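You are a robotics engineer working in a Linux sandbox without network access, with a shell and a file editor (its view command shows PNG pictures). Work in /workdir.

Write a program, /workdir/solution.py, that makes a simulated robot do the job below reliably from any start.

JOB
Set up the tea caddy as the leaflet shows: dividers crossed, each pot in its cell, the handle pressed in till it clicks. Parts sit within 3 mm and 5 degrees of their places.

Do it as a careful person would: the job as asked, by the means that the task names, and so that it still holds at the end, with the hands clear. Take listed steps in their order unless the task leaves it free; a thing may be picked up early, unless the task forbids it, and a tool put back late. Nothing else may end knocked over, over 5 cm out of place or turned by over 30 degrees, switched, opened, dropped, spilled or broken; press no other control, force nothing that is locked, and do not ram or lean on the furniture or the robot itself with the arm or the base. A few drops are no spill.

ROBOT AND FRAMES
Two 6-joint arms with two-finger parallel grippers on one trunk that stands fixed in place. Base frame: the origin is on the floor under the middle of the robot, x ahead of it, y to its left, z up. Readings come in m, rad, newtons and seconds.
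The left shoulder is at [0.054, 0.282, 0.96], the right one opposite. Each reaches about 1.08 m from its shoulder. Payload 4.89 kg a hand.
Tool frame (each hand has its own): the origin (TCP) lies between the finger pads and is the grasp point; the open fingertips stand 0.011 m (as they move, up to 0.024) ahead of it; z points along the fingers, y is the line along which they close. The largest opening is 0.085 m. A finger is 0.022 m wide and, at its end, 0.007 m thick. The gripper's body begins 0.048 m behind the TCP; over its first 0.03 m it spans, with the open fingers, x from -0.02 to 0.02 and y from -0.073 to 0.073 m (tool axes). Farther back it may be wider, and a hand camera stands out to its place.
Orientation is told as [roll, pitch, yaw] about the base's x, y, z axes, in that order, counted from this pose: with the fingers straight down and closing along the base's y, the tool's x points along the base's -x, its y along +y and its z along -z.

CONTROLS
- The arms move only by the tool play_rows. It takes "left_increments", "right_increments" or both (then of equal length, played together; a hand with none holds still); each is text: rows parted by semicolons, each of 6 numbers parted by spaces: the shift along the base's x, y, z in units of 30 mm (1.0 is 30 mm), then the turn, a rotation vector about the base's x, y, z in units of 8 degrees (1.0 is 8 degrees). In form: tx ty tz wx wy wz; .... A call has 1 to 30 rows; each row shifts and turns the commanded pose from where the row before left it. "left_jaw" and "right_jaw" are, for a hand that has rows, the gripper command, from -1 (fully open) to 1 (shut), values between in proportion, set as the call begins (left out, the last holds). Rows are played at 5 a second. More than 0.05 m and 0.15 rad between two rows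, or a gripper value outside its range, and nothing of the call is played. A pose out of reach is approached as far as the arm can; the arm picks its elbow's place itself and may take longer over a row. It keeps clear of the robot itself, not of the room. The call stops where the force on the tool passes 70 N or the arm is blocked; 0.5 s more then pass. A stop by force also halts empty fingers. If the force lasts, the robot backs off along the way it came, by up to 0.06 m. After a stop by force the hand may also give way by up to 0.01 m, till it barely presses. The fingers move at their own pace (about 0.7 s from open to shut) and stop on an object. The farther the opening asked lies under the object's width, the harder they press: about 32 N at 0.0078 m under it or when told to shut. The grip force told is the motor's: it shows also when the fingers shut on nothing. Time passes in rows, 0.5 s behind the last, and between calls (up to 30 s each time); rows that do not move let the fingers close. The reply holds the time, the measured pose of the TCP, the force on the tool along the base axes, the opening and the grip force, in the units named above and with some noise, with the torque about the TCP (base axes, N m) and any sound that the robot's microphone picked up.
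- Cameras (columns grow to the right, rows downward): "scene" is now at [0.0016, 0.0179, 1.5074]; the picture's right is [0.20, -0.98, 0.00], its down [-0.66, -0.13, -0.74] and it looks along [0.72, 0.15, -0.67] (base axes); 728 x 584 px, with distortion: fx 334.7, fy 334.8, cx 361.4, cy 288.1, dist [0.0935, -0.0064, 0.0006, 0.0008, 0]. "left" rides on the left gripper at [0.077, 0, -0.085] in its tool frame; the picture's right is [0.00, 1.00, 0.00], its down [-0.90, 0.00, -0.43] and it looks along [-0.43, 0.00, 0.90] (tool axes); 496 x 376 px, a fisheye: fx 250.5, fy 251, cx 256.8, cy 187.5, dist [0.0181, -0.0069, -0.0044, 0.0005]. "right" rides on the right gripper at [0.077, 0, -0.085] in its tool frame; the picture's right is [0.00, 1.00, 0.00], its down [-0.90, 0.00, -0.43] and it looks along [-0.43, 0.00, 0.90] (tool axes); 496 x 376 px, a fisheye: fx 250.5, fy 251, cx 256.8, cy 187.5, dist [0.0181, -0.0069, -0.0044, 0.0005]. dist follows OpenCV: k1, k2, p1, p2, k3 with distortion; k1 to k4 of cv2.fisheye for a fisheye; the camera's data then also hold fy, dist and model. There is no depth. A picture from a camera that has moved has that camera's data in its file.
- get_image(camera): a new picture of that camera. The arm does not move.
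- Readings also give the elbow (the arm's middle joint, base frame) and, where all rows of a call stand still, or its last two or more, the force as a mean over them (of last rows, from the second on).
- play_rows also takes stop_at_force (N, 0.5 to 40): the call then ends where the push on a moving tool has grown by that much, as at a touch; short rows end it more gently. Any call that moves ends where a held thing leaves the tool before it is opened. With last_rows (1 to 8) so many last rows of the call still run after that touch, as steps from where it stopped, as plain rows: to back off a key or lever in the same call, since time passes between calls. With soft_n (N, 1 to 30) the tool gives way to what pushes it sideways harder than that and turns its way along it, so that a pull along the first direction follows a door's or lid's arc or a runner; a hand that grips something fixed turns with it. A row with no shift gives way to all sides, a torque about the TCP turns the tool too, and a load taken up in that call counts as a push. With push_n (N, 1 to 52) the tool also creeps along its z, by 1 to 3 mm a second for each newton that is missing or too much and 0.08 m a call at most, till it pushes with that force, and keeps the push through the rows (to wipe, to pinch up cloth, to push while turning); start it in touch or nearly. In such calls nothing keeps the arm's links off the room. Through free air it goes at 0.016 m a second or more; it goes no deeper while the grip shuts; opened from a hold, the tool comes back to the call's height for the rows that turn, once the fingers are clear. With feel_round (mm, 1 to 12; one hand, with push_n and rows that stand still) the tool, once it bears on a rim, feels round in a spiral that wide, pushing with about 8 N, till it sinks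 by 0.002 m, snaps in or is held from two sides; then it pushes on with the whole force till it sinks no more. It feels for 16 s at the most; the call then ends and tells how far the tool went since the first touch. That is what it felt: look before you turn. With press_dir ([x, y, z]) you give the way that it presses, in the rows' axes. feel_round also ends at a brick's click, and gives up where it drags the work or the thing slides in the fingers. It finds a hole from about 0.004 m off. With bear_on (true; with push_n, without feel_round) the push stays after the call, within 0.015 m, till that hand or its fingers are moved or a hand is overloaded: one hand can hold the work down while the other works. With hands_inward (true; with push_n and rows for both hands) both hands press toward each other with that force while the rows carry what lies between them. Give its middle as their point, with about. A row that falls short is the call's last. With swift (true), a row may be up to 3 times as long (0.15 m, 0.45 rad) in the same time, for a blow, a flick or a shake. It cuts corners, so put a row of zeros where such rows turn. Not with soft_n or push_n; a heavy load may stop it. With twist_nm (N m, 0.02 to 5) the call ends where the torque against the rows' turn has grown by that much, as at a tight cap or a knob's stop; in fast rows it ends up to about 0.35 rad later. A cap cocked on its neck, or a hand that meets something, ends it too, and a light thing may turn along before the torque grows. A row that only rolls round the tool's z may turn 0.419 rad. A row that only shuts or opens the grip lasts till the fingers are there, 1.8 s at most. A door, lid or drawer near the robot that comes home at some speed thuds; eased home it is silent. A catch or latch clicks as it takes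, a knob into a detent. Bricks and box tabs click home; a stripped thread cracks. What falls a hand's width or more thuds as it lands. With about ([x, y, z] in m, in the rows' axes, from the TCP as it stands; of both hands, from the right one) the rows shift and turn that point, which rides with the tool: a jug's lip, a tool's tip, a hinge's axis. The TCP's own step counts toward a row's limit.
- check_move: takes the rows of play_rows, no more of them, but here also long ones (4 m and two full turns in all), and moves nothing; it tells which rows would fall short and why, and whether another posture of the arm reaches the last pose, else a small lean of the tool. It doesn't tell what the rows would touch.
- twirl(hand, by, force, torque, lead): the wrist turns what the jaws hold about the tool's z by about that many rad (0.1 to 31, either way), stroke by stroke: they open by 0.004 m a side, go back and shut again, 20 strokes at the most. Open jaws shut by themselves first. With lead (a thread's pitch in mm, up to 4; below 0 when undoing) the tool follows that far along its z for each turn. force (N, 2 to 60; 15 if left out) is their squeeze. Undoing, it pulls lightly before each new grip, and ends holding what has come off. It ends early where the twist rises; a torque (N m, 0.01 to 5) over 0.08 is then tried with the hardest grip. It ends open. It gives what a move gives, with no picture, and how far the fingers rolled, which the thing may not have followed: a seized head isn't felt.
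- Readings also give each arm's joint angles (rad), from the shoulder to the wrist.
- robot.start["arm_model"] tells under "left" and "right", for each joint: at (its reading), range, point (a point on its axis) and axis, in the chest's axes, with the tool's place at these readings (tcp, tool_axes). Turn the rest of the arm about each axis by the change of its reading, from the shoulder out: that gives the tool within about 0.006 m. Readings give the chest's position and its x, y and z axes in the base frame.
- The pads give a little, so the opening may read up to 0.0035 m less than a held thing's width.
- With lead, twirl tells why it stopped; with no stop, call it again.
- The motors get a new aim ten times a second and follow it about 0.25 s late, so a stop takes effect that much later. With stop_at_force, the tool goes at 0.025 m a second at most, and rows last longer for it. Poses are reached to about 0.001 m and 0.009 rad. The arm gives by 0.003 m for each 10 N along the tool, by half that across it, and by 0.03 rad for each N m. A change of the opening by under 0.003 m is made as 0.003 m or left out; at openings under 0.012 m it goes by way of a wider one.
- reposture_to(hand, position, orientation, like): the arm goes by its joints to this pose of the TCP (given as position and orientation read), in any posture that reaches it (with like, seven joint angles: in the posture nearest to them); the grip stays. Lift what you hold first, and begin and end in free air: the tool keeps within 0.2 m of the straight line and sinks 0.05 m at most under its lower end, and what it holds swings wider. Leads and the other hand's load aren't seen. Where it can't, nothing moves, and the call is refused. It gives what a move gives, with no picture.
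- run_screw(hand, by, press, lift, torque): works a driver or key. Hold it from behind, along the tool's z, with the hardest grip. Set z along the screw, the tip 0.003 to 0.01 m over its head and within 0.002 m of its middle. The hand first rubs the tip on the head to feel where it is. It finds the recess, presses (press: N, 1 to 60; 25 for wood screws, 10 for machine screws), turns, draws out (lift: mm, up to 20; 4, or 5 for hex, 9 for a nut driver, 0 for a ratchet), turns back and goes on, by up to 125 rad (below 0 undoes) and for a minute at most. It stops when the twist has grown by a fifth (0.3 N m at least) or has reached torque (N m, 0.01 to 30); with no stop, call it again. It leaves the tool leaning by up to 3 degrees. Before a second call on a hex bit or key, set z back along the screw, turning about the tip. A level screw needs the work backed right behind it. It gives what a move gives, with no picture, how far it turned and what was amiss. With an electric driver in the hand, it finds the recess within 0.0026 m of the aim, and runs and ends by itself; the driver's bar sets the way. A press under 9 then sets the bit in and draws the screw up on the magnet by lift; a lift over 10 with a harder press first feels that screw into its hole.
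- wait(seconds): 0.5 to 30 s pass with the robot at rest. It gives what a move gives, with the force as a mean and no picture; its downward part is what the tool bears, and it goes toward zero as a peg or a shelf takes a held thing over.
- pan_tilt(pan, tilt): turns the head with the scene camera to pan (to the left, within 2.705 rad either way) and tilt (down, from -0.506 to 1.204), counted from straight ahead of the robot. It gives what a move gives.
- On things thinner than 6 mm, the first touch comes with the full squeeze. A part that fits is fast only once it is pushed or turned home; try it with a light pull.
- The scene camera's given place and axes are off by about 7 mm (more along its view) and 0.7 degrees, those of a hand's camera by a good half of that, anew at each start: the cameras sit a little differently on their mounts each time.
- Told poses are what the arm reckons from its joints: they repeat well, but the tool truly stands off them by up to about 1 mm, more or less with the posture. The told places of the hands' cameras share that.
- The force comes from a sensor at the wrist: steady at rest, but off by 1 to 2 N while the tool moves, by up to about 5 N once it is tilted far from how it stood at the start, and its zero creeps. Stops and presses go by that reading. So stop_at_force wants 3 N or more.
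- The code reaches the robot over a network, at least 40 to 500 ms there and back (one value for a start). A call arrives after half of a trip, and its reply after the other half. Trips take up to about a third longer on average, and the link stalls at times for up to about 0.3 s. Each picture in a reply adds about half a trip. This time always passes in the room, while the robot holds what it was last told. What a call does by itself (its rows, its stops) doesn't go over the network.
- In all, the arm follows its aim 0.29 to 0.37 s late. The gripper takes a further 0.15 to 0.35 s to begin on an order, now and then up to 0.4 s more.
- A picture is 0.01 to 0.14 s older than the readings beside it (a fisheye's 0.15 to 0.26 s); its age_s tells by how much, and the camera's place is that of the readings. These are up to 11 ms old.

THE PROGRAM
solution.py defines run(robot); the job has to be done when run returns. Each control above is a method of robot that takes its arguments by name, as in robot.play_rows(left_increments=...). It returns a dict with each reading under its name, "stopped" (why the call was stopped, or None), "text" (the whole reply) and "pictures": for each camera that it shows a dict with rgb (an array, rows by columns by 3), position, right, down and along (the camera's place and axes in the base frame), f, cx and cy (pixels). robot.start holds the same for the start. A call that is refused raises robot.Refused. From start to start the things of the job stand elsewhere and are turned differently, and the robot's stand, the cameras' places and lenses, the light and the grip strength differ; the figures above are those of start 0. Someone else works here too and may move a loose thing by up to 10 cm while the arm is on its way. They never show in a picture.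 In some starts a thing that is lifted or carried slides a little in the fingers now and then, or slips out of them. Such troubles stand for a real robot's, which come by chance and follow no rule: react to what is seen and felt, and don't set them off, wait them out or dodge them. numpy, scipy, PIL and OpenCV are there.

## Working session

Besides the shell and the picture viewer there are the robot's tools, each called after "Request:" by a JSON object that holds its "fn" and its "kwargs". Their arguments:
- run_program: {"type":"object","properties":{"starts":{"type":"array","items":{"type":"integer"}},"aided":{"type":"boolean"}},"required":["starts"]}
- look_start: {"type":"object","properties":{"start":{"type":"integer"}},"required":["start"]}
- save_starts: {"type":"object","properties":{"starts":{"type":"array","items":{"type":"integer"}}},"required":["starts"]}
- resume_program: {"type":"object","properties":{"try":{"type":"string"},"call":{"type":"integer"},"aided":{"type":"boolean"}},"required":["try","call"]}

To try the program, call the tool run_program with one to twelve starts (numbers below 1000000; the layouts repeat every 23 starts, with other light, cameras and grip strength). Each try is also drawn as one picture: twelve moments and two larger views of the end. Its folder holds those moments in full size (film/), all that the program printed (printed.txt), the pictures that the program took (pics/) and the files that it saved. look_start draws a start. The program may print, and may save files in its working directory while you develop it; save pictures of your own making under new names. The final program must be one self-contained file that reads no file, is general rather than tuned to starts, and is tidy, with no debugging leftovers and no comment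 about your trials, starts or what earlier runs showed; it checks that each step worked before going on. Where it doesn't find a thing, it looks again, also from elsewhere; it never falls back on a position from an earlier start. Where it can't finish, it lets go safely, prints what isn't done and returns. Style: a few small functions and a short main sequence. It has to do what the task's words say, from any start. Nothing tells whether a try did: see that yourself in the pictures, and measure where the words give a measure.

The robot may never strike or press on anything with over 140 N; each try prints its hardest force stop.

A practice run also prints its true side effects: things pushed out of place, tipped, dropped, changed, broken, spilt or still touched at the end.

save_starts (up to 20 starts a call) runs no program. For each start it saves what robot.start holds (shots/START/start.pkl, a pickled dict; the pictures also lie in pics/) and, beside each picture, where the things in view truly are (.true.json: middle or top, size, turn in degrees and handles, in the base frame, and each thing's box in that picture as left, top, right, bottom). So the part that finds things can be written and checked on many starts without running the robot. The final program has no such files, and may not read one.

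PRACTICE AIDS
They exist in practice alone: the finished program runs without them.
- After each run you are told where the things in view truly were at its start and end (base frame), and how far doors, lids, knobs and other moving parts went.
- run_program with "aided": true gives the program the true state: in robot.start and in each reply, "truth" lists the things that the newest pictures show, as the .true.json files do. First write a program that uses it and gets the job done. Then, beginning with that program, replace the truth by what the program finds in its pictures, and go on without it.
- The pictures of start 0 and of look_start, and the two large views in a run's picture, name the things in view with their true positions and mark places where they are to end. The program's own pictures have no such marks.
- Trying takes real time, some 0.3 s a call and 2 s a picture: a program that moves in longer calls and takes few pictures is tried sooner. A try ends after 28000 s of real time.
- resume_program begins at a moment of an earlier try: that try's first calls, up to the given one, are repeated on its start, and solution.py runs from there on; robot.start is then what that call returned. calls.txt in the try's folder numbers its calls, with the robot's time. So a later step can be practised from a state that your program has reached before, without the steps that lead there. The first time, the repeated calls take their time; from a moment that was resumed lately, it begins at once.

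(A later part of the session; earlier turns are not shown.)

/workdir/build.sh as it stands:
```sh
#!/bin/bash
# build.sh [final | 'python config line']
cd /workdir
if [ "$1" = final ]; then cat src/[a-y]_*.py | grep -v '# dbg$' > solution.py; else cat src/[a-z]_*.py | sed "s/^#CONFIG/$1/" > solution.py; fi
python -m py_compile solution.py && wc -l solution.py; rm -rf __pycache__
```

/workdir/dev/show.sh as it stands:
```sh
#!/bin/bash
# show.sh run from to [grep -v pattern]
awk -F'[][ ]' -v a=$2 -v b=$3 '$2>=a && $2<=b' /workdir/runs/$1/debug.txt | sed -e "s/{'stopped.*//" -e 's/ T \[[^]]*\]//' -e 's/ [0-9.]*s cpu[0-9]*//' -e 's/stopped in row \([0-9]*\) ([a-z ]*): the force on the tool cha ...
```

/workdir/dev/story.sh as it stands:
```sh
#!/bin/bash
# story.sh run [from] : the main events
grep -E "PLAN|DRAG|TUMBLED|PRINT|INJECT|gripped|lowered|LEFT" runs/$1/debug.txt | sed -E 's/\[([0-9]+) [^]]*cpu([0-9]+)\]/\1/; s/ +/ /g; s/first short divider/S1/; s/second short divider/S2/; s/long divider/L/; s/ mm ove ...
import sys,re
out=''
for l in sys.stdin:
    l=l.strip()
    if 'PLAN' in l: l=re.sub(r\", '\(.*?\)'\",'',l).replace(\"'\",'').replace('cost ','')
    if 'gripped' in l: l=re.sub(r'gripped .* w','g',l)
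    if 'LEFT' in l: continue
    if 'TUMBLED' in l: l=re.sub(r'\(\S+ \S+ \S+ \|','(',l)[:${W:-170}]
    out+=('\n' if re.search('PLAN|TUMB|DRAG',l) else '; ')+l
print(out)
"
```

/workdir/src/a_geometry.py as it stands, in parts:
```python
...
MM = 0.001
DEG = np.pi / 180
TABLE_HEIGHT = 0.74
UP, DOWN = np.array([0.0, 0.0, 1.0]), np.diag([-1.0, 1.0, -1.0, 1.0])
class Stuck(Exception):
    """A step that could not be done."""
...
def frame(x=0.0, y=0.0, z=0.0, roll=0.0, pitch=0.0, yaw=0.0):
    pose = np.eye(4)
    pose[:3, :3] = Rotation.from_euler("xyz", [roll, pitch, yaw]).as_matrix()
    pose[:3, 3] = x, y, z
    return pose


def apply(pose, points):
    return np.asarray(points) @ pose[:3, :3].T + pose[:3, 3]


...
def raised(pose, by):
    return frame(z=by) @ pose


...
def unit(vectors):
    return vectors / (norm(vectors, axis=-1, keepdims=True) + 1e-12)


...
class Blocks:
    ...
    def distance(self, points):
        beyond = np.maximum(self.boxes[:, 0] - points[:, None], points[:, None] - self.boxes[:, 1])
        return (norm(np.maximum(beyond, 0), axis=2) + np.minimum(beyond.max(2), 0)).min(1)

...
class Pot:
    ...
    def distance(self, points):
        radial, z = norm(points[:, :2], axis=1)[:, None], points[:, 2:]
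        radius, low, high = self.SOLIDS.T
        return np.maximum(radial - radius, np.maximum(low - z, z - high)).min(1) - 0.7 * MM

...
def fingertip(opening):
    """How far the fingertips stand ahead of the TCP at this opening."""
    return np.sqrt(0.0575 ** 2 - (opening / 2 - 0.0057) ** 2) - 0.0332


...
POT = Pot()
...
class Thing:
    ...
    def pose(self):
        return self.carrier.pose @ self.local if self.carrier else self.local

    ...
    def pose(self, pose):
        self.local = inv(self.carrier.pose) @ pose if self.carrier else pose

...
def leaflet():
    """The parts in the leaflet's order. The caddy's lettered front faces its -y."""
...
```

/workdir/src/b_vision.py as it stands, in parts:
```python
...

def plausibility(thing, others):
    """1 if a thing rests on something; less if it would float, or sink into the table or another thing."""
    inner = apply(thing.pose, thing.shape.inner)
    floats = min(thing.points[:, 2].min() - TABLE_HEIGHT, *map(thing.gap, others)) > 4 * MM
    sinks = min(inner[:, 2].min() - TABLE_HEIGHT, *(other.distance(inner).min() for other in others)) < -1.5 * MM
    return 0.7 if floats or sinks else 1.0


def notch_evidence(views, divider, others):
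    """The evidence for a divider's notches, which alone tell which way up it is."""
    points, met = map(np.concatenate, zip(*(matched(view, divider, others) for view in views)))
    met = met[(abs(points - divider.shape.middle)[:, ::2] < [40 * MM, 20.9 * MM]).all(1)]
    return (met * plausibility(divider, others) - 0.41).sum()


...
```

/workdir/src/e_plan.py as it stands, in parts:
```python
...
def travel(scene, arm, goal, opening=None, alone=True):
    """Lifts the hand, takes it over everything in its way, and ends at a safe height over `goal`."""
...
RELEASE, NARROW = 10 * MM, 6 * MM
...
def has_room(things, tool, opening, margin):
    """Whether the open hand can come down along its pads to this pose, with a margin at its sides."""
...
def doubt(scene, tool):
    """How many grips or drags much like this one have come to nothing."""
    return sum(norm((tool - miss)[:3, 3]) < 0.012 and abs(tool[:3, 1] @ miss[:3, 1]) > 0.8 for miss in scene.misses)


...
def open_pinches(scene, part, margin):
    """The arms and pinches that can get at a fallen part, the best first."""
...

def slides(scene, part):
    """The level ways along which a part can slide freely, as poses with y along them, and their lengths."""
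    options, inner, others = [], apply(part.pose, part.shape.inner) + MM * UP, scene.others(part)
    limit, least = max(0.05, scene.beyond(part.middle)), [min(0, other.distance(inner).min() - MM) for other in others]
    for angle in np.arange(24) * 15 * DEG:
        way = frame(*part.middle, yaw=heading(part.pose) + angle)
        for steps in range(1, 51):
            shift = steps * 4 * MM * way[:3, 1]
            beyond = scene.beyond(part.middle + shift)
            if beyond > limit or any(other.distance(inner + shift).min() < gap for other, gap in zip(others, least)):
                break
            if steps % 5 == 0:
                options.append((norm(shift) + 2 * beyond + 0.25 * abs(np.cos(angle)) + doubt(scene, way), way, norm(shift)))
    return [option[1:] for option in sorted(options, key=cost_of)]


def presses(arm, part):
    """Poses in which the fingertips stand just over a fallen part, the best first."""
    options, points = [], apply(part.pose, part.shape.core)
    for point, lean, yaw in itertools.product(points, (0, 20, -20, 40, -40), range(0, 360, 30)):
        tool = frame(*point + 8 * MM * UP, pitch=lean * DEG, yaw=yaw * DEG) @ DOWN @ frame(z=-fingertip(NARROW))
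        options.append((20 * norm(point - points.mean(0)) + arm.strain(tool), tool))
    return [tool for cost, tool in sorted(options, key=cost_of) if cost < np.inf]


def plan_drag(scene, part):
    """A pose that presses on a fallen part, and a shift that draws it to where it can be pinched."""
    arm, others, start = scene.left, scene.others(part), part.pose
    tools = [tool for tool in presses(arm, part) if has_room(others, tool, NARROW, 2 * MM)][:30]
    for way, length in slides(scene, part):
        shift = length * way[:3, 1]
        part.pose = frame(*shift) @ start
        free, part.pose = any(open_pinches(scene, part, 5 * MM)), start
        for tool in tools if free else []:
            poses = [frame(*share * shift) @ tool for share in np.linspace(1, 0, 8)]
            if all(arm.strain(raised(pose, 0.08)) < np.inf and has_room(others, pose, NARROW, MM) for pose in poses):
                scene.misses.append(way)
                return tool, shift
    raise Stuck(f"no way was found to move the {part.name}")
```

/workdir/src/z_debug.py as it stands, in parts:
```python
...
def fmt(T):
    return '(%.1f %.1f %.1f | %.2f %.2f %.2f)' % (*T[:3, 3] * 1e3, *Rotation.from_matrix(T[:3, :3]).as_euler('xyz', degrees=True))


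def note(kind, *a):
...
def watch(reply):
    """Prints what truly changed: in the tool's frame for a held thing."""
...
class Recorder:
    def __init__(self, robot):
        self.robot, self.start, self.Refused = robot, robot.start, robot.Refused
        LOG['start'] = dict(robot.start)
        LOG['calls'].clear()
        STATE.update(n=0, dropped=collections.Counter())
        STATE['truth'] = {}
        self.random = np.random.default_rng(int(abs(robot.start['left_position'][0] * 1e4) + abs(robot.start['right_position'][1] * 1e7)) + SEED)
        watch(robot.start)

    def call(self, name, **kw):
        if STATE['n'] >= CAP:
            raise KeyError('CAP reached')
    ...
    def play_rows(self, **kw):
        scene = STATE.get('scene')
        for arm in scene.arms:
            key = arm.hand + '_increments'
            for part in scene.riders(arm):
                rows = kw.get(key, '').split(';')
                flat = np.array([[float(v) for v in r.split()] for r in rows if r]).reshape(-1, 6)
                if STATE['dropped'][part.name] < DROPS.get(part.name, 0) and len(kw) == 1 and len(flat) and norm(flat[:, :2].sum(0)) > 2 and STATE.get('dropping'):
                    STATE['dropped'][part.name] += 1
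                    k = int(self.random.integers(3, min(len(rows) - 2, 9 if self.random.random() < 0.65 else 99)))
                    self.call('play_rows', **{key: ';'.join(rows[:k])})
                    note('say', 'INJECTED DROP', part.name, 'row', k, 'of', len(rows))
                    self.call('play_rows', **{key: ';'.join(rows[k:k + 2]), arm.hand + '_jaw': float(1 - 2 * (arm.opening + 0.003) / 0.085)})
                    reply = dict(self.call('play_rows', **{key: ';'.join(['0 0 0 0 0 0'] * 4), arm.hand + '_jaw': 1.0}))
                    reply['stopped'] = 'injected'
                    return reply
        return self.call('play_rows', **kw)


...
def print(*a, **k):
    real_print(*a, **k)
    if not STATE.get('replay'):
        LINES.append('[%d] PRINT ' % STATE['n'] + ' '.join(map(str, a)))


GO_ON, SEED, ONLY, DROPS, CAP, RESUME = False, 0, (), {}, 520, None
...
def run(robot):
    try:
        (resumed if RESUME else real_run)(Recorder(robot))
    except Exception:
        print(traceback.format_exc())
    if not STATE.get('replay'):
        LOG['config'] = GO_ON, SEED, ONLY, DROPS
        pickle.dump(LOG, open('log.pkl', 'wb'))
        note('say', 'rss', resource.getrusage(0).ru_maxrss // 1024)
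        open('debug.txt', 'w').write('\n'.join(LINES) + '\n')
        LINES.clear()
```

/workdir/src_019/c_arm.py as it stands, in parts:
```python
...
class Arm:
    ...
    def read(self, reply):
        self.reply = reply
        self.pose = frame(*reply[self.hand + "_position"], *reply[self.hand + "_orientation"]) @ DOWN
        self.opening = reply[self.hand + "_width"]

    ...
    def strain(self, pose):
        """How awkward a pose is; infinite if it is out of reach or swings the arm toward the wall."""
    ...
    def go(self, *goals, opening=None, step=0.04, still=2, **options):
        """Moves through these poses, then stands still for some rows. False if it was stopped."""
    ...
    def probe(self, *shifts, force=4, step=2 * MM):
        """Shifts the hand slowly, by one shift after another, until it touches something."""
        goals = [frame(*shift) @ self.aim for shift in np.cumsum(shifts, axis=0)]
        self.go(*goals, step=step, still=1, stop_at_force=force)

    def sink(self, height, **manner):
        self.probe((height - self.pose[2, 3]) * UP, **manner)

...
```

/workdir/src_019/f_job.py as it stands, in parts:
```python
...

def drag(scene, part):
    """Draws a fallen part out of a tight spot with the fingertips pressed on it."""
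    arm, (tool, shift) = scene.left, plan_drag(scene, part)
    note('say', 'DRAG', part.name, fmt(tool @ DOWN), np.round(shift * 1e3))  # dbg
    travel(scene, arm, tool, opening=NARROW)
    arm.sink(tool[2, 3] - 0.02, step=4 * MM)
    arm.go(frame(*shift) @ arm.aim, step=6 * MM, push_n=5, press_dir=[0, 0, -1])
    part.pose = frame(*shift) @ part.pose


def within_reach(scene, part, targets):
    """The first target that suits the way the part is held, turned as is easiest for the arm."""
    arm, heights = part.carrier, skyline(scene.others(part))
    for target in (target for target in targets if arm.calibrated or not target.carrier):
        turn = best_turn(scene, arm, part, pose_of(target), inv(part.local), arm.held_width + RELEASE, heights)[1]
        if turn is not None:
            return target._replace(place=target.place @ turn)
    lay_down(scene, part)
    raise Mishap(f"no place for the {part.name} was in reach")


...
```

```bash
cd /workdir && python - <<'E'
def sub(f, a, b):
    s=open(f).read(); assert s.count(a)==1,(f,a,s.count(a)); open(f,'w').write(s.replace(a,b))
A,B,C,D,P,J,Z=['src/'+n for n in ('a_geometry.py','b_vision.py','c_arm.py','d_scene.py','e_plan.py','f_job.py','z_debug.py')]
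s=open(B).read(); i=s.index('def plausibility'); j=s.index('def notch_evidence')
s=s[:i]+'''def plausibility(thing, others):
    """From 0 to 1; less where a thing would float, or sink into the table or into other things."""
    gap = min(thing.points[:, 2].min() - TABLE_HEIGHT, *map(thing.gap, others))
    inside = np.any([other.distance(apply(thing.pose, thing.shape.core)) < 0 for other in others], axis=0)
    return (1 - inside.mean()) * (1.0 if abs(gap) < 5 * MM else 0.7)


'''+s[j:]
s=s.replace('(met * plausibility(divider, others) - 0.41).sum()','(met - 0.41).sum()')
open(B,'w').write(s)
s=open(P).read(); i=s.index('def slides')
s=s[:i]+'''def slides(scene, part):
    """The level ways in which a part can slide freely, the best first: a pose with y along it, and a length."""
    options, inner, others = [], apply(part.pose, part.shape.inner) + MM * UP, scene.others(part)
    limit, least = max(0.05, scene.beyond(part.middle)), [min(0, other.distance(inner).min() - MM) for other in others]
    lengthwise = np.arctan2(*part.pose[1::-1, 2 if part.shape is POT else 0])
    for angle in np.arange(24) * 15 * DEG:
        way = frame(*part.middle, yaw=lengthwise + angle)
        for length in np.arange(1, 51) * 4 * MM:
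            shift = length * way[:3, 1]
            beyond = scene.beyond(part.middle + shift)
            if beyond > limit or any(other.distance(inner + shift).min() < gap for other, gap in zip(others, least)):
                break
            if round(length / MM) % 20 == 0:
                options.append((length + 2 * beyond + 0.25 * abs(np.cos(angle)) + doubt(scene, way), way, length))
    return [option[1:] for option in sorted(options, key=cost_of)]


def stands_behind(arm, part, way):
    """Poses in which the fingertips stand low behind a part, ready to push it along a way; the best first."""
    options, points = [], apply(inv(way) @ part.pose, part.shape.points)
    points = points[abs(points[:, 0]) < 0.012]
    rear = points[points[:, 1] < points[:, 1].min() + 5 * MM]
    for share, lean, yaw in itertools.product((0, 0.3, 0.6), np.arange(-2, 3) * 20 * DEG, np.arange(8) * 45 * DEG):
        height = rear[:, 2].min() + share * np.ptp(rear[:, 2]) + 1.2 * MM + 0.013 * abs(np.sin(lean))
        tool = way @ frame(0, rear[:, 1].min() - 0.022, height, pitch=lean, yaw=yaw) @ DOWN @ frame(z=-fingertip(NARROW))
        options.append((share + abs(np.sin(2 * yaw)) + arm.strain(tool), tool))
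    return [tool for cost, tool in sorted(options, key=cost_of) if cost < np.inf]


def plan_push(scene, part):
    """The start and the shift by which the left hand pushes a fallen part to where it can be pinched."""
    arm, start = scene.left, part.pose
    for way, length in slides(scene, part):
        part.pose = frame(*length * way[:3, 1]) @ start
        free, part.pose, shift = any(open_pinches(scene, part, 5 * MM)), start, (length + 0.011) * way[:3, 1]
        for tool in stands_behind(arm, part, way) if free else []:
            poses = [frame(*share * shift) @ tool for share in np.linspace(1, 0, 10)]
            if has_room(scene.things, tool, NARROW, 2 * MM) and all(
                    arm.strain(raised(pose, 0.09)) < np.inf and has_room(scene.others(part), pose, NARROW, MM) for pose in poses):
                scene.misses.append(way)
                return tool, shift
    raise Stuck(f"no way was found to move the {part.name}")
'''
s=s.replace('grips or drags','grips or pushes')
open(P,'w').write(s)
s=open(J).read(); i=s.index('def drag'); j=s.index('def within_reach')
s=s[:i]+'''def push(scene, part):
    """Pushes a fallen part gently out of a tight spot with the fingertips."""
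    arm, (start, shift) = scene.left, plan_push(scene, part)
    note('say', 'DRAG', part.name, fmt(start @ DOWN), np.round(shift * 1e3))  # dbg
    travel(scene, arm, start, opening=NARROW)
    arm.sink(start[2, 3], step=4 * MM)
    arm.probe(shift, step=4 * MM)
    part.pose = frame(*shift) @ part.pose
    arm.go(frame(*-0.01 * unit(shift)) @ raised(arm.aim, 0.005))


'''+s[j:]
s=s.replace('        drag(scene, part)','        push(scene, part)')
open(J,'w').write(s)
E
sed -i 's/plan_drag/plan_push/' dev/t6.py; cd dev;  python t6.py 018_start17_0030 018_start19_0029 018_start19_0050 019_start17_0150
```

```text
018_start17_0030 first short divider tilt 97 z 6 plaus 1.00 DRAG [-31.   1.   0.] lean 0 2.1s
018_start19_0029 first short divider tilt 90 z 2 plaus 1.00 DRAG [-51.   2.   0.] lean 0 1.7s
018_start19_0050 second short divider tilt 61 z 29 plaus 1.00 DRAG [-71.   2.  -0.] lean 0 6.7s
019_start17_0150 second short divider tilt 64 z 27 plaus 1.00 DRAG [ 89. -20.   0.] lean 0 8.2s
```

View /workdir/view/cases.png

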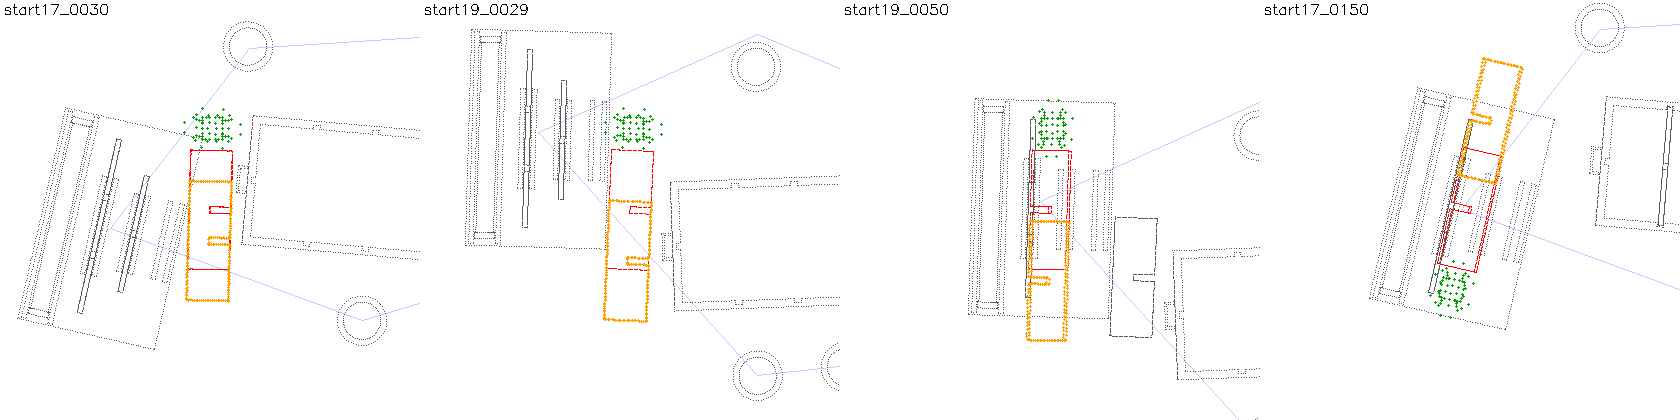

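```bash
cd /workdir && ./build.sh "RESUME = '019_start17_0150'; CAP = 100"
```

```text
1779 solution.py
```

Request:
{"fn": "resume_program", "kwargs": {"try": "019_start17", "call": 149, "aided": true}}

```text
start 17: the program ran to its end; ended at 715 s after 100 calls; force stops 0; side effects: none; picture: runs/021_start17/film.png
truly, at the start (base frame, m): tea caddy middle [0.82, 0.096, 0.766], turned -95.0 degrees; short divider middle [0.776, 0.303, 0.769], turned -13.0 degrees; short divider middle [0.768, 0.269, 0.769], turned -13.0 degrees; long divider middle [0.784, 0.338, 0.769], turned -13.0 degrees; tea pot middle [0.752, -0.149, 0.777], turned 70.0 degrees; sugar pot middle [0.973, -0.013, 0.777], turned 108.0 degrees; cardamom pot middle [0.859, -0.074, 0.777], turned 163.0 degrees; ginger pot middle [0.688, 0.075, 0.777], turned 18.0 degrees; coffee pot middle [0.869, -0.181, 0.777], turned -8.0 degrees; milk powder pot middle [0.962, 0.188, 0.777], turned 160.0 degrees; caddy handle middle [0.793, 0.376, 0.804], turned -13.0 degrees; divider rack middle [0.781, 0.327, 0.75], turned -103.0 degrees; chai carton middle [0.705, -0.255, 0.751], turned -86.0 degrees; cocoa carton middle [0.783, -0.251, 0.75], turned -95.0 degrees
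truly, at the end (base frame, m): tea caddy middle [0.82, 0.094, 0.766], turned -95.0 degrees; short divider middle [0.776, 0.304, 0.769], turned 167.0 degrees; short divider middle [0.822, 0.123, 0.771], turned -5.0 degrees; long divider middle [0.784, 0.34, 0.769], turned -13.0 degrees; tea pot middle [0.752, -0.149, 0.777], turned 70.0 degrees; sugar pot middle [0.973, -0.013, 0.777], turned 108.0 degrees; cardamom pot middle [0.859, -0.074, 0.777], turned 163.0 degrees; ginger pot middle [0.688, 0.075, 0.777], turned 18.0 degrees; coffee pot middle [0.869, -0.181, 0.777], turned -8.0 degrees; milk powder pot middle [0.962, 0.188, 0.777], turned 160.0 degrees; caddy handle middle [0.793, 0.376, 0.804], turned -13.0 degrees; divider rack middle [0.781, 0.327, 0.75], turned -103.0 degrees; leaflet middle [1.137, 0.12, 0.873], turned -92.0 degrees
Traceback (most recent call last):
  File "solution.py", line 1771, in run
    (resumed if RESUME else real_run)(Recorder(robot))
    ~~~~~~~~~~~~~~~~~~~~~~~~~~~~~~~~~^^^^^^^^^^^^^^^^^
  File "solution.py", line 1765, in resumed
    real_bring(sc, part, Target(sc.caddy, part.home, HANDLING[part.shape].depth))
    ~~~~~~~~~~^^^^^^^^^^^^^^^^^^^^^^^^^^^^^^^^^^^^^^^^^^^^^^^^^^^^^^^^^^^^^^^^^^^
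  File "solution.py", line 1543, in bring
    known = (advance if known else recover)(scene, part, target)
  File "solution.py", line 1528, in recover
    let_go(scene, arm)
    ~~~~~~^^^^^^^^^^^^
  File "solution.py", line 1473, in let_go
    travel(scene, arm, arm.aim, alone=False)
    ~~~~~~^^^^^^^^^^^^^^^^^^^^^^^^^^^^^^^^^^
  File "solution.py", line 1067, in travel
    arrived = arm.go(*rise, *over, end, opening=opening, step=0.048)
  File "solution.py", line 773, in go
    self.read(self.robot.play_rows(**{self.hand + "_increments": text}, **options))
              ~~~~~~~~~~~~~~~~~~~~^^^^^^^^^^^^^^^^^^^^^^^^^^^^^^^^^^^^^^^^^^^^^^^^
  File "solution.py", line 1716, in play_rows
    return self.call('play_rows', **kw)
           ~~~~~~~~~^^^^^^^^^^^^^^^^^^^
  File "solution.py", line 1689, in call
    raise KeyError('CAP reached')
KeyError: 'CAP reached'
```

```bash
cd /workdir; dev/story.sh 021_start17; dev/show.sh 021_start17 1 5 | cut -c1-200
```

```text
0 DRAG S2 (698.7 337.6 784.1 | 0.00 0.00 -102.76) [ 89. -20. 0.]
16 TUMBLED S2 0.78 ( 64.07 -0.18 167.15) middle [797.3 314.9 767.5] truth [(([799., 314., 768.]), 167.0, 67), (([822., 123., 771.]), -5.0, 0)]
16 DRAG S2 (717.8 333.1 784.6 | 0.00 0.00 -102.85) [ 69. -16. 0.]
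32 TUMBLED S2 0.75 ( 64.53 -0.28 167.11) middle [809. 312.5 767.1] truth [(([811., 312., 768.]), 167.0, 67), (([822., 123., 771.]), -5.0, 0)]
32 DRAG S2 (729.5 330.7 784.5 | 0.00 0.00 -102.89) [ 50. -11. 0.]
48 TUMBLED S2 0.80 ( 66.11 -8.54 165.59) middle [851.4 301.6 761.2] truth [(([853., 301., 762.]), 165.0, 68), (([822., 123., 771.]), -5.0, 0)]
48 DRAG S2 (771.9 322.1 787.5 | 0.00 0.00 -104.41) [30. -8. 0.]
64 TUMBLED S2 0.80 ( -85.36 10.31 -12.86) middle [868.9 293.2 752.6] truth [(([871., 292., 754.]), 167.0, 87), (([822., 123., 771.]), -5.0, 0)]
64 PLAN S2 (left 0.28 w 42) (right 0.06 w 5) (left 0.00 w 5); 71 g 42.2; 78 g 5.3; 88 g 4.9; 96 low 0.2; [100] PRINT Traceback (most recent call last):
[1]   go l (698.7 337.6 895.8 | 0.00 0.00 -102.76) err [-0.3 -0.2 -0.6] [ 2. -2. -3.] F [-0.3, -0.4, 1.3] w 5.7 0.1   
[2]   go l (698.5 337.5 784.3 | 0.07 0.07 -102.89) err [ 0.4  0.  -0.8] [ 1. -1. -0.] F [0.0, 0.7, -0.1] w 5.7 0.1 {'stop_at_force': 4}  
[3]     TRUTH MOVED short divider0 [780. 319. 768.] 167.0 -> [799. 314. 768.] 167.0 tilt 67
[3]   go l (787.2 317.4 784.3 | 0.07 0.07 -102.89) err [-65.4  14.6  -1.4] [ 1. -1. -1.] F [0.1, 0.1, 0.8] w 5.7 0.1 {'stop_at_force': 4} TOUCH
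[4]   go l (712.0 334.2 787.9 | 0.11 0.11 -102.96) err [0.3 0.2 0.5] [ 0. -0.  1.] F [0.8, -0.4, 0.6] w 5.7 0.0   
[5]   go l (712.2 334.3 788.2 | 0.11 0.11 -102.92) err [-0.8  0.1 -0.1] [ 0. -0.  0.] F [1.1, 0.0, 0.3] w 15.6 0.1   
```

```bash
cd /workdir && python - <<'E'
def sub(f, a, b):
    s=open(f).read(); assert s.count(a)==1,(f,a,s.count(a)); open(f,'w').write(s.replace(a,b))
A,B,C,D,P,J,Z=['src/'+n for n in ('a_geometry.py','b_vision.py','c_arm.py','d_scene.py','e_plan.py','f_job.py','z_debug.py')]
sub(P,'itertools.product((0, 0.3, 0.6), np','itertools.product((0.3, 0.5, 0.7), np')
sub(P,' + 1.2 * MM + 0.013',' + 0.013')
sub(J,'arm.probe(shift, step=4 * MM)','arm.probe(shift, force=6, step=4 * MM)')
sub(Z,'''        watch(robot.start)

''','''        watch(robot.start)
        self.drops = DROPS if isinstance(DROPS, dict) else {p.name: int(self.random.random() < DROPS[p.shape is POT]) for p in leaflet()}

''')
sub(Z,'DROPS.get(part.name, 0)','self.drops.get(part.name, 0)')
sub(Z,'''    except Exception:
        print(traceback.format_exc())''','''    except KeyError as e:
        print(repr(e))
    except Exception:
        print(traceback.format_exc()[-600:])''')
E
cd dev;  python t6.py 018_start17_0030 018_start19_0029 018_start19_0050 019_start17_0150; cd ..; ./build.sh "DROPS = (0.25, 0.5); CAP = 650"; rm -rf src_019; cp -r src src_022
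```

```text
018_start17_0030 first short divider tilt 97 z 6 plaus 1.00 DRAG [-31.   1.   0.] lean 0 1.9s
018_start19_0029 first short divider tilt 90 z 2 plaus 1.00 DRAG [-51.   2.   0.] lean 0 1.4s
018_start19_0050 second short divider tilt 61 z 29 plaus 1.00 DRAG [-71.   2.  -0.] lean 0 6.5s
019_start17_0150 second short divider tilt 64 z 27 plaus 1.00 DRAG [ 89. -20.   0.] lean 0 7.4s
1782 solution.py
```

Request:
{"fn": "run_program", "kwargs": {"starts": [1,4,7,9,12,13], "aided": true}}

```text
start 1: the program ran to its end; ended at 652 s after 290 calls; force stops 0; side effects: none; picture: runs/022_start1/film.png
truly, at the start (base frame, m): tea caddy middle [0.829, 0.141, 0.766], turned 9.0 degrees; short divider middle [0.798, 0.354, 0.769], turned -7.0 degrees; short divider middle [0.793, 0.319, 0.769], turned -7.0 degrees; long divider middle [0.802, 0.389, 0.769], turned -7.0 degrees; tea pot middle [0.619, -0.049, 0.777], turned -162.0 degrees; sugar pot middle [0.982, -0.077, 0.777], turned 112.0 degrees; cardamom pot middle [0.66, 0.182, 0.777], turned 71.0 degrees; ginger pot middle [0.66, 0.084, 0.777], turned 163.0 degrees; coffee pot middle [0.845, -0.092, 0.777], turned 67.0 degrees; milk powder pot middle [0.71, -0.041, 0.777], turned 144.0 degrees; caddy handle middle [0.806, 0.429, 0.804], turned -7.0 degrees; chai carton middle [0.655, -0.205, 0.751], turned -86.0 degrees; cocoa carton middle [0.733, -0.201, 0.75], turned -95.0 degrees; toffee carton middle [0.811, -0.205, 0.75], turned -87.0 degrees; green mailer left inner wall middle [0.732, -0.299, 0.741], turned to -0.0 degrees (shut 90.0, open 0.0); green mailer left wall top middle [0.732, -0.33, 0.741], turned to -0.0 degrees (shut 90.0, open 0.0)
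truly, at the end (base frame, m): tea caddy middle [0.829, 0.141, 0.766], turned 9.0 degrees; short divider middle [0.858, 0.146, 0.771], turned -81.0 degrees; short divider middle [0.8, 0.136, 0.771], turned -81.0 degrees; long divider middle [0.829, 0.141, 0.771], turned 9.0 degrees; tea pot middle [0.766, 0.161, 0.787], turned -1.0 degrees; sugar pot middle [0.824, 0.172, 0.787], turned 140.0 degrees; cardamom pot middle [0.883, 0.18, 0.787], turned 76.0 degrees; ginger pot middle [0.776, 0.102, 0.787], turned 150.0 degrees; coffee pot middle [0.833, 0.112, 0.787], turned 145.0 degrees; milk powder pot middle [0.891, 0.12, 0.787], turned 132.0 degrees; caddy handle middle [0.829, 0.141, 0.814], turned 9.0 degrees; green mailer left front ear middle [0.653, -0.373, 0.741], turned to -0.0 degrees (shut 90.0, open 0.0); chai carton middle [0.655, -0.205, 0.751], turned -86.0 degrees; green mailer front wall middle [0.652, -0.48, 0.741], turned to 0.0 degrees (shut 90.0, open 0.0); green mailer left inner wall middle [0.732, -0.299, 0.741], turned to -0.0 degrees (shut 90.0, open 0.0); green mailer left wall top middle [0.732, -0.33, 0.741], turned to -0.0 degrees (shut 90.0, open 0.0)
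truly, parts that move: green mailer left inner wall turns from 90 (shut) to 0 (open) degrees: -0 at the start, -0 to -0 on the way, -0 at the end; green mailer left wall top turns from 90 (shut) to 0 (open) degrees: -0 at the start, -0 to -0 on the way, -0 at the end; green mailer left front ear turns from 90 (shut) to 0 (open) degrees: -0 at the start, -0 to -0 on the way, -0 at the end; green mailer front wall turns from 90 (shut) to 0 (open) degrees: 0 at the start, 0 to 0 on the way, 0 at the end; green mailer left lid wing turns from 90 (shut) to 0 (open) degrees: 0 at the start, 0 to 0 on the way, 0 at the end
Trying again: the handle slipped out.
Trying again: the tea pot slipped out.
Trying again: the coffee pot slipped out.

start 4: the program ran to its end; ended at 933 s after 351 calls; force stops 0; side effects: none; picture: runs/022_start4/film.png
truly, at the start (base frame, m): tea caddy middle [0.844, 0.147, 0.766], turned 24.0 degrees; short divider middle [0.795, 0.359, 0.769], turned -14.0 degrees; short divider middle [0.787, 0.325, 0.769], turned -14.0 degrees; long divider middle [0.803, 0.393, 0.769], turned -14.0 degrees; tea pot middle [0.77, -0.062, 0.777], turned 126.0 degrees; sugar pot middle [0.862, -0.05, 0.777], turned 143.0 degrees; cardamom pot middle [0.67, -0.005, 0.777], turned -139.0 degrees; ginger pot middle [0.607, -0.109, 0.777], turned -136.0 degrees; coffee pot middle [0.949, -0.037, 0.777], turned 106.0 degrees; milk powder pot middle [0.631, 0.232, 0.777], turned -28.0 degrees; caddy handle middle [0.813, 0.432, 0.804], turned -14.0 degrees; chai carton middle [0.655, -0.205, 0.751], turned -86.0 degrees; cocoa carton middle [0.733, -0.201, 0.75], turned -95.0 degrees; toffee carton middle [0.811, -0.205, 0.75],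 turned -87.0 degrees; green mailer left inner wall middle [0.732, -0.299, 0.741], turned to -0.0 degrees (shut 90.0, open 0.0); green mailer left wall top middle [0.732, -0.33, 0.741], turned to -0.0 degrees (shut 90.0, open 0.0)
truly, at the end (base frame, m): tea caddy middle [0.845, 0.148, 0.766], turned 24.0 degrees; short divider middle [0.872, 0.16, 0.771], turned -66.0 degrees; short divider middle [0.818, 0.136, 0.771], turned -66.0 degrees; long divider middle [0.845, 0.148, 0.771], turned 24.0 degrees; tea pot middle [0.78, 0.151, 0.787], turned 146.0 degrees; sugar pot middle [0.833, 0.175, 0.787], turned 167.0 degrees; cardamom pot middle [0.888, 0.199, 0.787], turned -55.0 degrees; ginger pot middle [0.804, 0.096, 0.787], turned -126.0 degrees; coffee pot middle [0.858, 0.12, 0.787], turned -149.0 degrees; milk powder pot middle [0.912, 0.145, 0.787], turned -52.0 degrees; caddy handle middle [0.845, 0.148, 0.814], turned 24.0 degrees; green mailer left front ear middle [0.653, -0.373, 0.741], turned to -0.0 degrees (shut 90.0, open 0.0); chai carton middle [0.655, -0.205, 0.751], turned -86.0 degrees; green mailer front wall middle [0.652, -0.48, 0.741], turned to 0.0 degrees (shut 90.0, open 0.0); green mailer left inner wall middle [0.732, -0.299, 0.741], turned to -0.0 degrees (shut 90.0, open 0.0); green mailer left wall top middle [0.732, -0.33, 0.741], turned to -0.0 degrees (shut 90.0, open 0.0)
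truly, parts that move: green mailer left inner wall turns from 90 (shut) to 0 (open) degrees: -0 at the start, -0 to -0 on the way, -0 at the end; green mailer left wall top turns from 90 (shut) to 0 (open) degrees: -0 at the start, -0 to -0 on the way, -0 at the end; green mailer left front ear turns from 90 (shut) to 0 (open) degrees: -0 at the start, -0 to -0 on the way, -0 at the end; green mailer front wall turns from 90 (shut) to 0 (open) degrees: 0 at the start, 0 to 0 on the way, 0 at the end
Trying again: the second short divider slipped out.
Trying again: the cardamom pot slipped out.
Trying again: the coffee pot slipped out.

start 7: the program ran to its end; ended at 1814 s after 650 calls; force stops 1, the hardest at 70 N; side effects: none; picture: runs/022_start7/film.png
truly, at the start (base frame, m): tea caddy middle [0.83, 0.137, 0.766], turned -173.0 degrees; short divider middle [0.788, 0.316, 0.769], turned -4.0 degrees; short divider middle [0.785, 0.282, 0.769], turned -4.0 degrees; long divider middle [0.79, 0.351, 0.769], turned -4.0 degrees; tea pot middle [0.935, -0.152, 0.777], turned 14.0 degrees; sugar pot middle [0.672, -0.154, 0.777], turned 11.0 degrees; cardamom pot middle [0.702, -0.007, 0.777], turned 164.0 degrees; ginger pot middle [0.616, -0.07, 0.777], turned -80.0 degrees; coffee pot middle [0.814, -0.141, 0.777], turned 83.0 degrees; milk powder pot middle [0.627, 0.131, 0.777], turned -97.0 degrees; caddy handle middle [0.793, 0.391, 0.804], turned -4.0 degrees; divider rack middle [0.79, 0.34, 0.75], turned -94.0 degrees; chai carton middle [0.655, -0.255, 0.751], turned -86.0 degrees; cocoa carton middle [0.733, -0.251, 0.75], turned -95.0 degrees; green mailer left inner wall middle [0.732, -0.349, 0.741], turned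 to -0.0 degrees (shut 90.0, open 0.0); toffee carton middle [0.811, -0.255, 0.75], turned -87.0 degrees
truly, at the end (base frame, m): tea caddy middle [0.83, 0.137, 0.766], turned -173.0 degrees; short divider middle [0.801, 0.134, 0.771], turned 97.0 degrees; short divider middle [0.859, 0.141, 0.771], turned 97.0 degrees; long divider middle [0.831, 0.137, 0.771], turned 7.0 degrees; tea pot middle [0.891, 0.116, 0.787], turned 57.0 degrees; sugar pot middle [0.835, 0.108, 0.787], turned 117.0 degrees; cardamom pot middle [0.775, 0.101, 0.787], turned -100.0 degrees; ginger pot middle [0.616, -0.07, 0.777], turned -80.0 degrees; coffee pot middle [0.827, 0.166, 0.787], turned 172.0 degrees; milk powder pot middle [0.769, 0.159, 0.787], turned -129.0 degrees; caddy handle middle [0.787, 0.275, 0.804], turned -3.0 degrees; divider rack middle [0.79, 0.338, 0.75], turned -93.0 degrees; leaflet middle [1.108, 0.175, 0.873], turned -86.0 degrees; green mailer left front ear middle [0.653, -0.423, 0.741], turned to -0.0 degrees (shut 90.0, open 0.0); green mailer front wall middle [0.652, -0.53, 0.741], turned to 0.0 degrees (shut 90.0, open 0.0); toffee carton middle [0.811, -0.255, 0.75], turned -87.0 degrees
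truly, parts that move: green mailer left inner wall turns from 90 (shut) to 0 (open) degrees: -0 at the start, -0 to -0 on the way, -0 at the end; green mailer left front ear turns from 90 (shut) to 0 (open) degrees: -0 at the start, -0 to -0 on the way, -0 at the end; green mailer front wall turns from 90 (shut) to 0 (open) degrees: 0 at the start, 0 to 0 on the way, 0 at the end; green mailer left wall top turns from 90 (shut) to 0 (open) degrees: -0 at the start, -0 to -0 on the way, -0 at the end
Trying again: the first short divider slipped out.
Trying again: the first short divider is not between the fingers.
Trying again: the first short divider slipped out.
Trying again: the first short divider slipped out.
Trying again: the first short divider slipped out.
Trying again: the first short divider slipped out.
Trying again: the second short divider slipped out.
Trying again: the handle slipped out.
Trying again: the cardamom pot slipped out.
Trying again: the sugar pot slipped out.
Trying again: the milk powder pot slipped out.
Trying again: the coffee pot slipped out.
Trying again: the coffee pot slipped out.
KeyError('CAP reached')

start 9: the program ran to its end; ended at 331 s after 117 calls; force stops 0; side effects: none; picture: runs/022_start9/film.png
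truly, at the start (base frame, m): tea caddy middle [0.859, 0.16, 0.766], turned -90.0 degrees; short divider middle [0.914, 0.332, 0.769], turned -2.0 degrees; short divider middle [0.912, 0.297, 0.769], turned -2.0 degrees; long divider middle [0.915, 0.367, 0.769], turned -2.0 degrees; tea pot middle [1.003, 0.038, 0.777], turned -129.0 degrees; sugar pot middle [1.052, -0.097, 0.777], turned 117.0 degrees; cardamom pot middle [0.679, -0.123, 0.777], turned -177.0 degrees; ginger pot middle [0.696, 0.098, 0.777], turned -154.0 degrees; coffee pot middle [0.852, -0.033, 0.777], turned 157.0 degrees; milk powder pot middle [0.767, -0.045, 0.777], turned -163.0 degrees; caddy handle middle [0.916, 0.407, 0.804], turned -2.0 degrees; chai carton middle [0.705, -0.205, 0.751], turned -86.0 degrees; cocoa carton middle [0.783, -0.201, 0.75], turned -95.0 degrees; green mailer left front ear middle [0.703, -0.373, 0.741], turned to -0.0 degrees (shut 90.0, open 0.0); green mailer left inner wall middle [0.782, -0.299, 0.741], turned to -0.0 degrees (shut 90.0, open 0.0); green mailer left wall top middle [0.782, -0.33, 0.741], turned to -0.0 degrees (shut 90.0, open 0.0)
truly, at the end (base frame, m): tea caddy middle [0.859, 0.16, 0.766], turned -90.0 degrees; short divider middle [0.859, 0.131, 0.771], turned 0.0 degrees; short divider middle [0.859, 0.19, 0.771], turned 0.0 degrees; long divider middle [0.859, 0.161, 0.771], turned -90.0 degrees; tea pot middle [1.003, 0.038, 0.777], turned -129.0 degrees; sugar pot middle [1.043, -0.046, 0.765], turned 53.0 degrees; cardamom pot middle [0.889, 0.102, 0.787], turned -163.0 degrees; ginger pot middle [0.696, 0.098, 0.777], turned -154.0 degrees; coffee pot middle [0.852, -0.033, 0.777], turned 157.0 degrees; milk powder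 pot middle [0.767, -0.045, 0.777], turned -163.0 degrees; caddy handle middle [0.911, 0.295, 0.804], turned -2.0 degrees; green mailer left front ear middle [0.703, -0.373, 0.741], turned to -0.0 degrees (shut 90.0, open 0.0); green mailer front wall middle [0.702, -0.48, 0.741], turned to 0.0 degrees (shut 90.0, open 0.0); chai carton middle [0.705, -0.205, 0.751], turned -86.0 degrees
truly, parts that move: green mailer left front ear turns from 90 (shut) to 0 (open) degrees: -0 at the start, -0 to -0 on the way, -0 at the end; green mailer left inner wall turns from 90 (shut) to 0 (open) degrees: -0 at the start, -0 to -0 on the way, -0 at the end; green mailer left wall top turns from 90 (shut) to 0 (open) degrees: -0 at the start, -0 to -0 on the way, -0 at the end; green mailer front wall turns from 90 (shut) to 0 (open) degrees: 0 at the start, 0 to 0 on the way, 0 at the end; green mailer left lid wing turns from 90 (shut) to 0 (open) degrees: 0 at the start, 0 to 0 on the way, 0 at the end
Trying again: the sugar pot slipped out.
Stopped, as no way was found to move the sugar pot. Not in place: sugar pot, tea pot, milk powder pot, coffee pot, ginger pot, handle.

start 12: the program ran to its end; ended at 901 s after 344 calls; force stops 0; side effects: none; picture: runs/022_start12/film.png
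truly, at the start (base frame, m): tea caddy middle [0.829, 0.086, 0.766], turned -96.0 degrees; short divider middle [0.858, 0.302, 0.769], turned -21.0 degrees; short divider middle [0.845, 0.269, 0.769], turned -21.0 degrees; long divider middle [0.87, 0.334, 0.769], turned -21.0 degrees; tea pot middle [0.829, -0.145, 0.777], turned -90.0 degrees; sugar pot middle [0.933, -0.094, 0.777], turned 53.0 degrees; cardamom pot middle [0.742, -0.168, 0.777], turned 176.0 degrees; ginger pot middle [0.679, 0.069, 0.777], turned 129.0 degrees; coffee pot middle [0.658, -0.131, 0.777], turned 106.0 degrees; milk powder pot middle [0.969, 0.042, 0.777], turned -177.0 degrees; caddy handle middle [0.885, 0.372, 0.804], turned -21.0 degrees; chai carton middle [0.705, -0.255, 0.751], turned -86.0 degrees; cocoa carton middle [0.783, -0.251, 0.75], turned -95.0 degrees; green mailer left front ear middle [0.703, -0.423, 0.741], turned to -0.0 degrees (shut 90.0, open 0.0)
truly, at the end (base frame, m): tea caddy middle [0.829, 0.086, 0.766], turned -96.0 degrees; short divider middle [0.825, 0.057, 0.771], turned -6.0 degrees; short divider middle [0.832, 0.116, 0.771], turned -6.0 degrees; long divider middle [0.829, 0.086, 0.771], turned -96.0 degrees; tea pot middle [0.864, 0.142, 0.787], turned -40.0 degrees; sugar pot middle [0.859, 0.081, 0.787], turned 46.0 degrees; cardamom pot middle [0.851, 0.025, 0.787], turned -169.0 degrees; ginger pot middle [0.807, 0.148, 0.787], turned 91.0 degrees; coffee pot middle [0.799, 0.089, 0.787], turned -141.0 degrees; milk powder pot middle [0.793, 0.031, 0.787], turned 179.0 degrees; caddy handle middle [0.829, 0.086, 0.814], turned -96.0 degrees; green mailer left front ear middle [0.703, -0.423, 0.741], turned to -0.0 degrees (shut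 90.0, open 0.0)
truly, parts that move: green mailer left front ear turns from 90 (shut) to 0 (open) degrees: -0 at the start, -0 to -0 on the way, -0 at the end; green mailer left inner wall turns from 90 (shut) to 0 (open) degrees: -0 at the start, -0 to -0 on the way, -0 at the end; green mailer left wall top turns from 90 (shut) to 0 (open) degrees: -0 at the start, -0 to -0 on the way, -0 at the end
Trying again: the handle slipped out.
Trying again: the tea pot slipped out.
Trying again: the milk powder pot slipped out.
Trying again: the coffee pot slipped out.
Trying again: the coffee pot slipped out.
solution.py:1514: UserWarning: Gimbal lock detected. Setting third angle to zero since it is not possible to uniquely determine all angles.
  note('plan', part, steps)  # dbg

start 13: the program ran to its end; ended at 780 s after 317 calls; force stops 0; side effects: tea pot on the floor; picture: runs/022_start13/film.png
truly, at the start (base frame, m): tea caddy middle [0.523, 0.58, 0.766], turned -45.0 degrees; short divider middle [0.413, 0.72, 0.769], turned 41.0 degrees; short divider middle [0.436, 0.693, 0.769], turned 41.0 degrees; long divider middle [0.39, 0.746, 0.769], turned 41.0 degrees; tea pot middle [0.381, 0.525, 0.777], turned 79.0 degrees; sugar pot middle [0.765, 0.522, 0.777], turned 146.0 degrees; cardamom pot middle [0.713, 0.422, 0.777], turned 82.0 degrees; ginger pot middle [0.626, 0.36, 0.777], turned -37.0 degrees; coffee pot middle [0.473, 0.406, 0.777], turned -133.0 degrees; milk powder pot middle [0.627, 0.462, 0.777], turned -36.0 degrees; caddy handle middle [0.364, 0.776, 0.804], turned 41.0 degrees; chai carton middle [0.679, 0.247, 0.751], turned -41.0 degrees; green mailer left front ear middle [0.796, 0.128, 0.741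], turned to -0.0 degrees (shut 90.0, open 0.0); divider rack middle [0.397, 0.738, 0.75], turned -49.0 degrees; cocoa carton middle [0.731, 0.305, 0.75], turned -50.0 degrees; green mailer left inner wall middle [0.8, 0.236, 0.741], turned to -0.0 degrees (shut 90.0, open 0.0)
truly, at the end (base frame, m): tea caddy middle [0.523, 0.58, 0.766], turned -45.0 degrees; short divider middle [0.544, 0.559, 0.771], turned 45.0 degrees; short divider middle [0.502, 0.601, 0.771], turned 45.0 degrees; long divider middle [0.523, 0.581, 0.771], turned -45.0 degrees; sugar pot middle [0.545, 0.601, 0.787], turned -57.0 degrees; cardamom pot middle [0.586, 0.559, 0.787], turned 167.0 degrees; ginger pot middle [0.626, 0.36, 0.777], turned -37.0 degrees; coffee pot middle [0.473, 0.406, 0.777], turned -133.0 degrees; milk powder pot middle [0.627, 0.462, 0.777], turned -36.0 degrees; caddy handle middle [0.436, 0.692, 0.804], turned 41.0 degrees; divider rack middle [0.398, 0.737, 0.75], turned -49.0 degrees
truly, parts that move: green mailer left front ear turns from 90 (shut) to 0 (open) degrees: -0 at the start, -0 to -0 on the way, -0 at the end; green mailer left inner wall turns from 90 (shut) to 0 (open) degrees: -0 at the start, -0 to -0 on the way, -0 at the end; green mailer front wall turns from 90 (shut) to 0 (open) degrees: 0 at the start, 0 to 0 on the way, 0 at the end; green mailer left outer wall turns from 90 (shut) to 0 (open) degrees: -0 at the start, -0 to -0 on the way, -0 at the end; green mailer left wall top turns from 90 (shut) to 0 (open) degrees: -0 at the start, -0 to -0 on the way, -0 at the end; green mailer right front ear turns from 90 (shut) to 0 (open) degrees: -0 at the start, -0 to -0 on the way, -0 at the end
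Trying again: the cardamom pot slipped out.
solution.py:1514: UserWarning: Gimbal lock detected. Setting third angle to zero since it is not possible to uniquely determine all angles.
  note('plan', part, steps)  # dbg
Trying again: the cardamom pot slipped out.
Trying again: the sugar pot slipped out.
Trying again: the tea pot slipped out.
Stopped, as the tea pot was not found. Not in place: tea pot, milk powder pot, coffee pot, ginger pot, handle.
```

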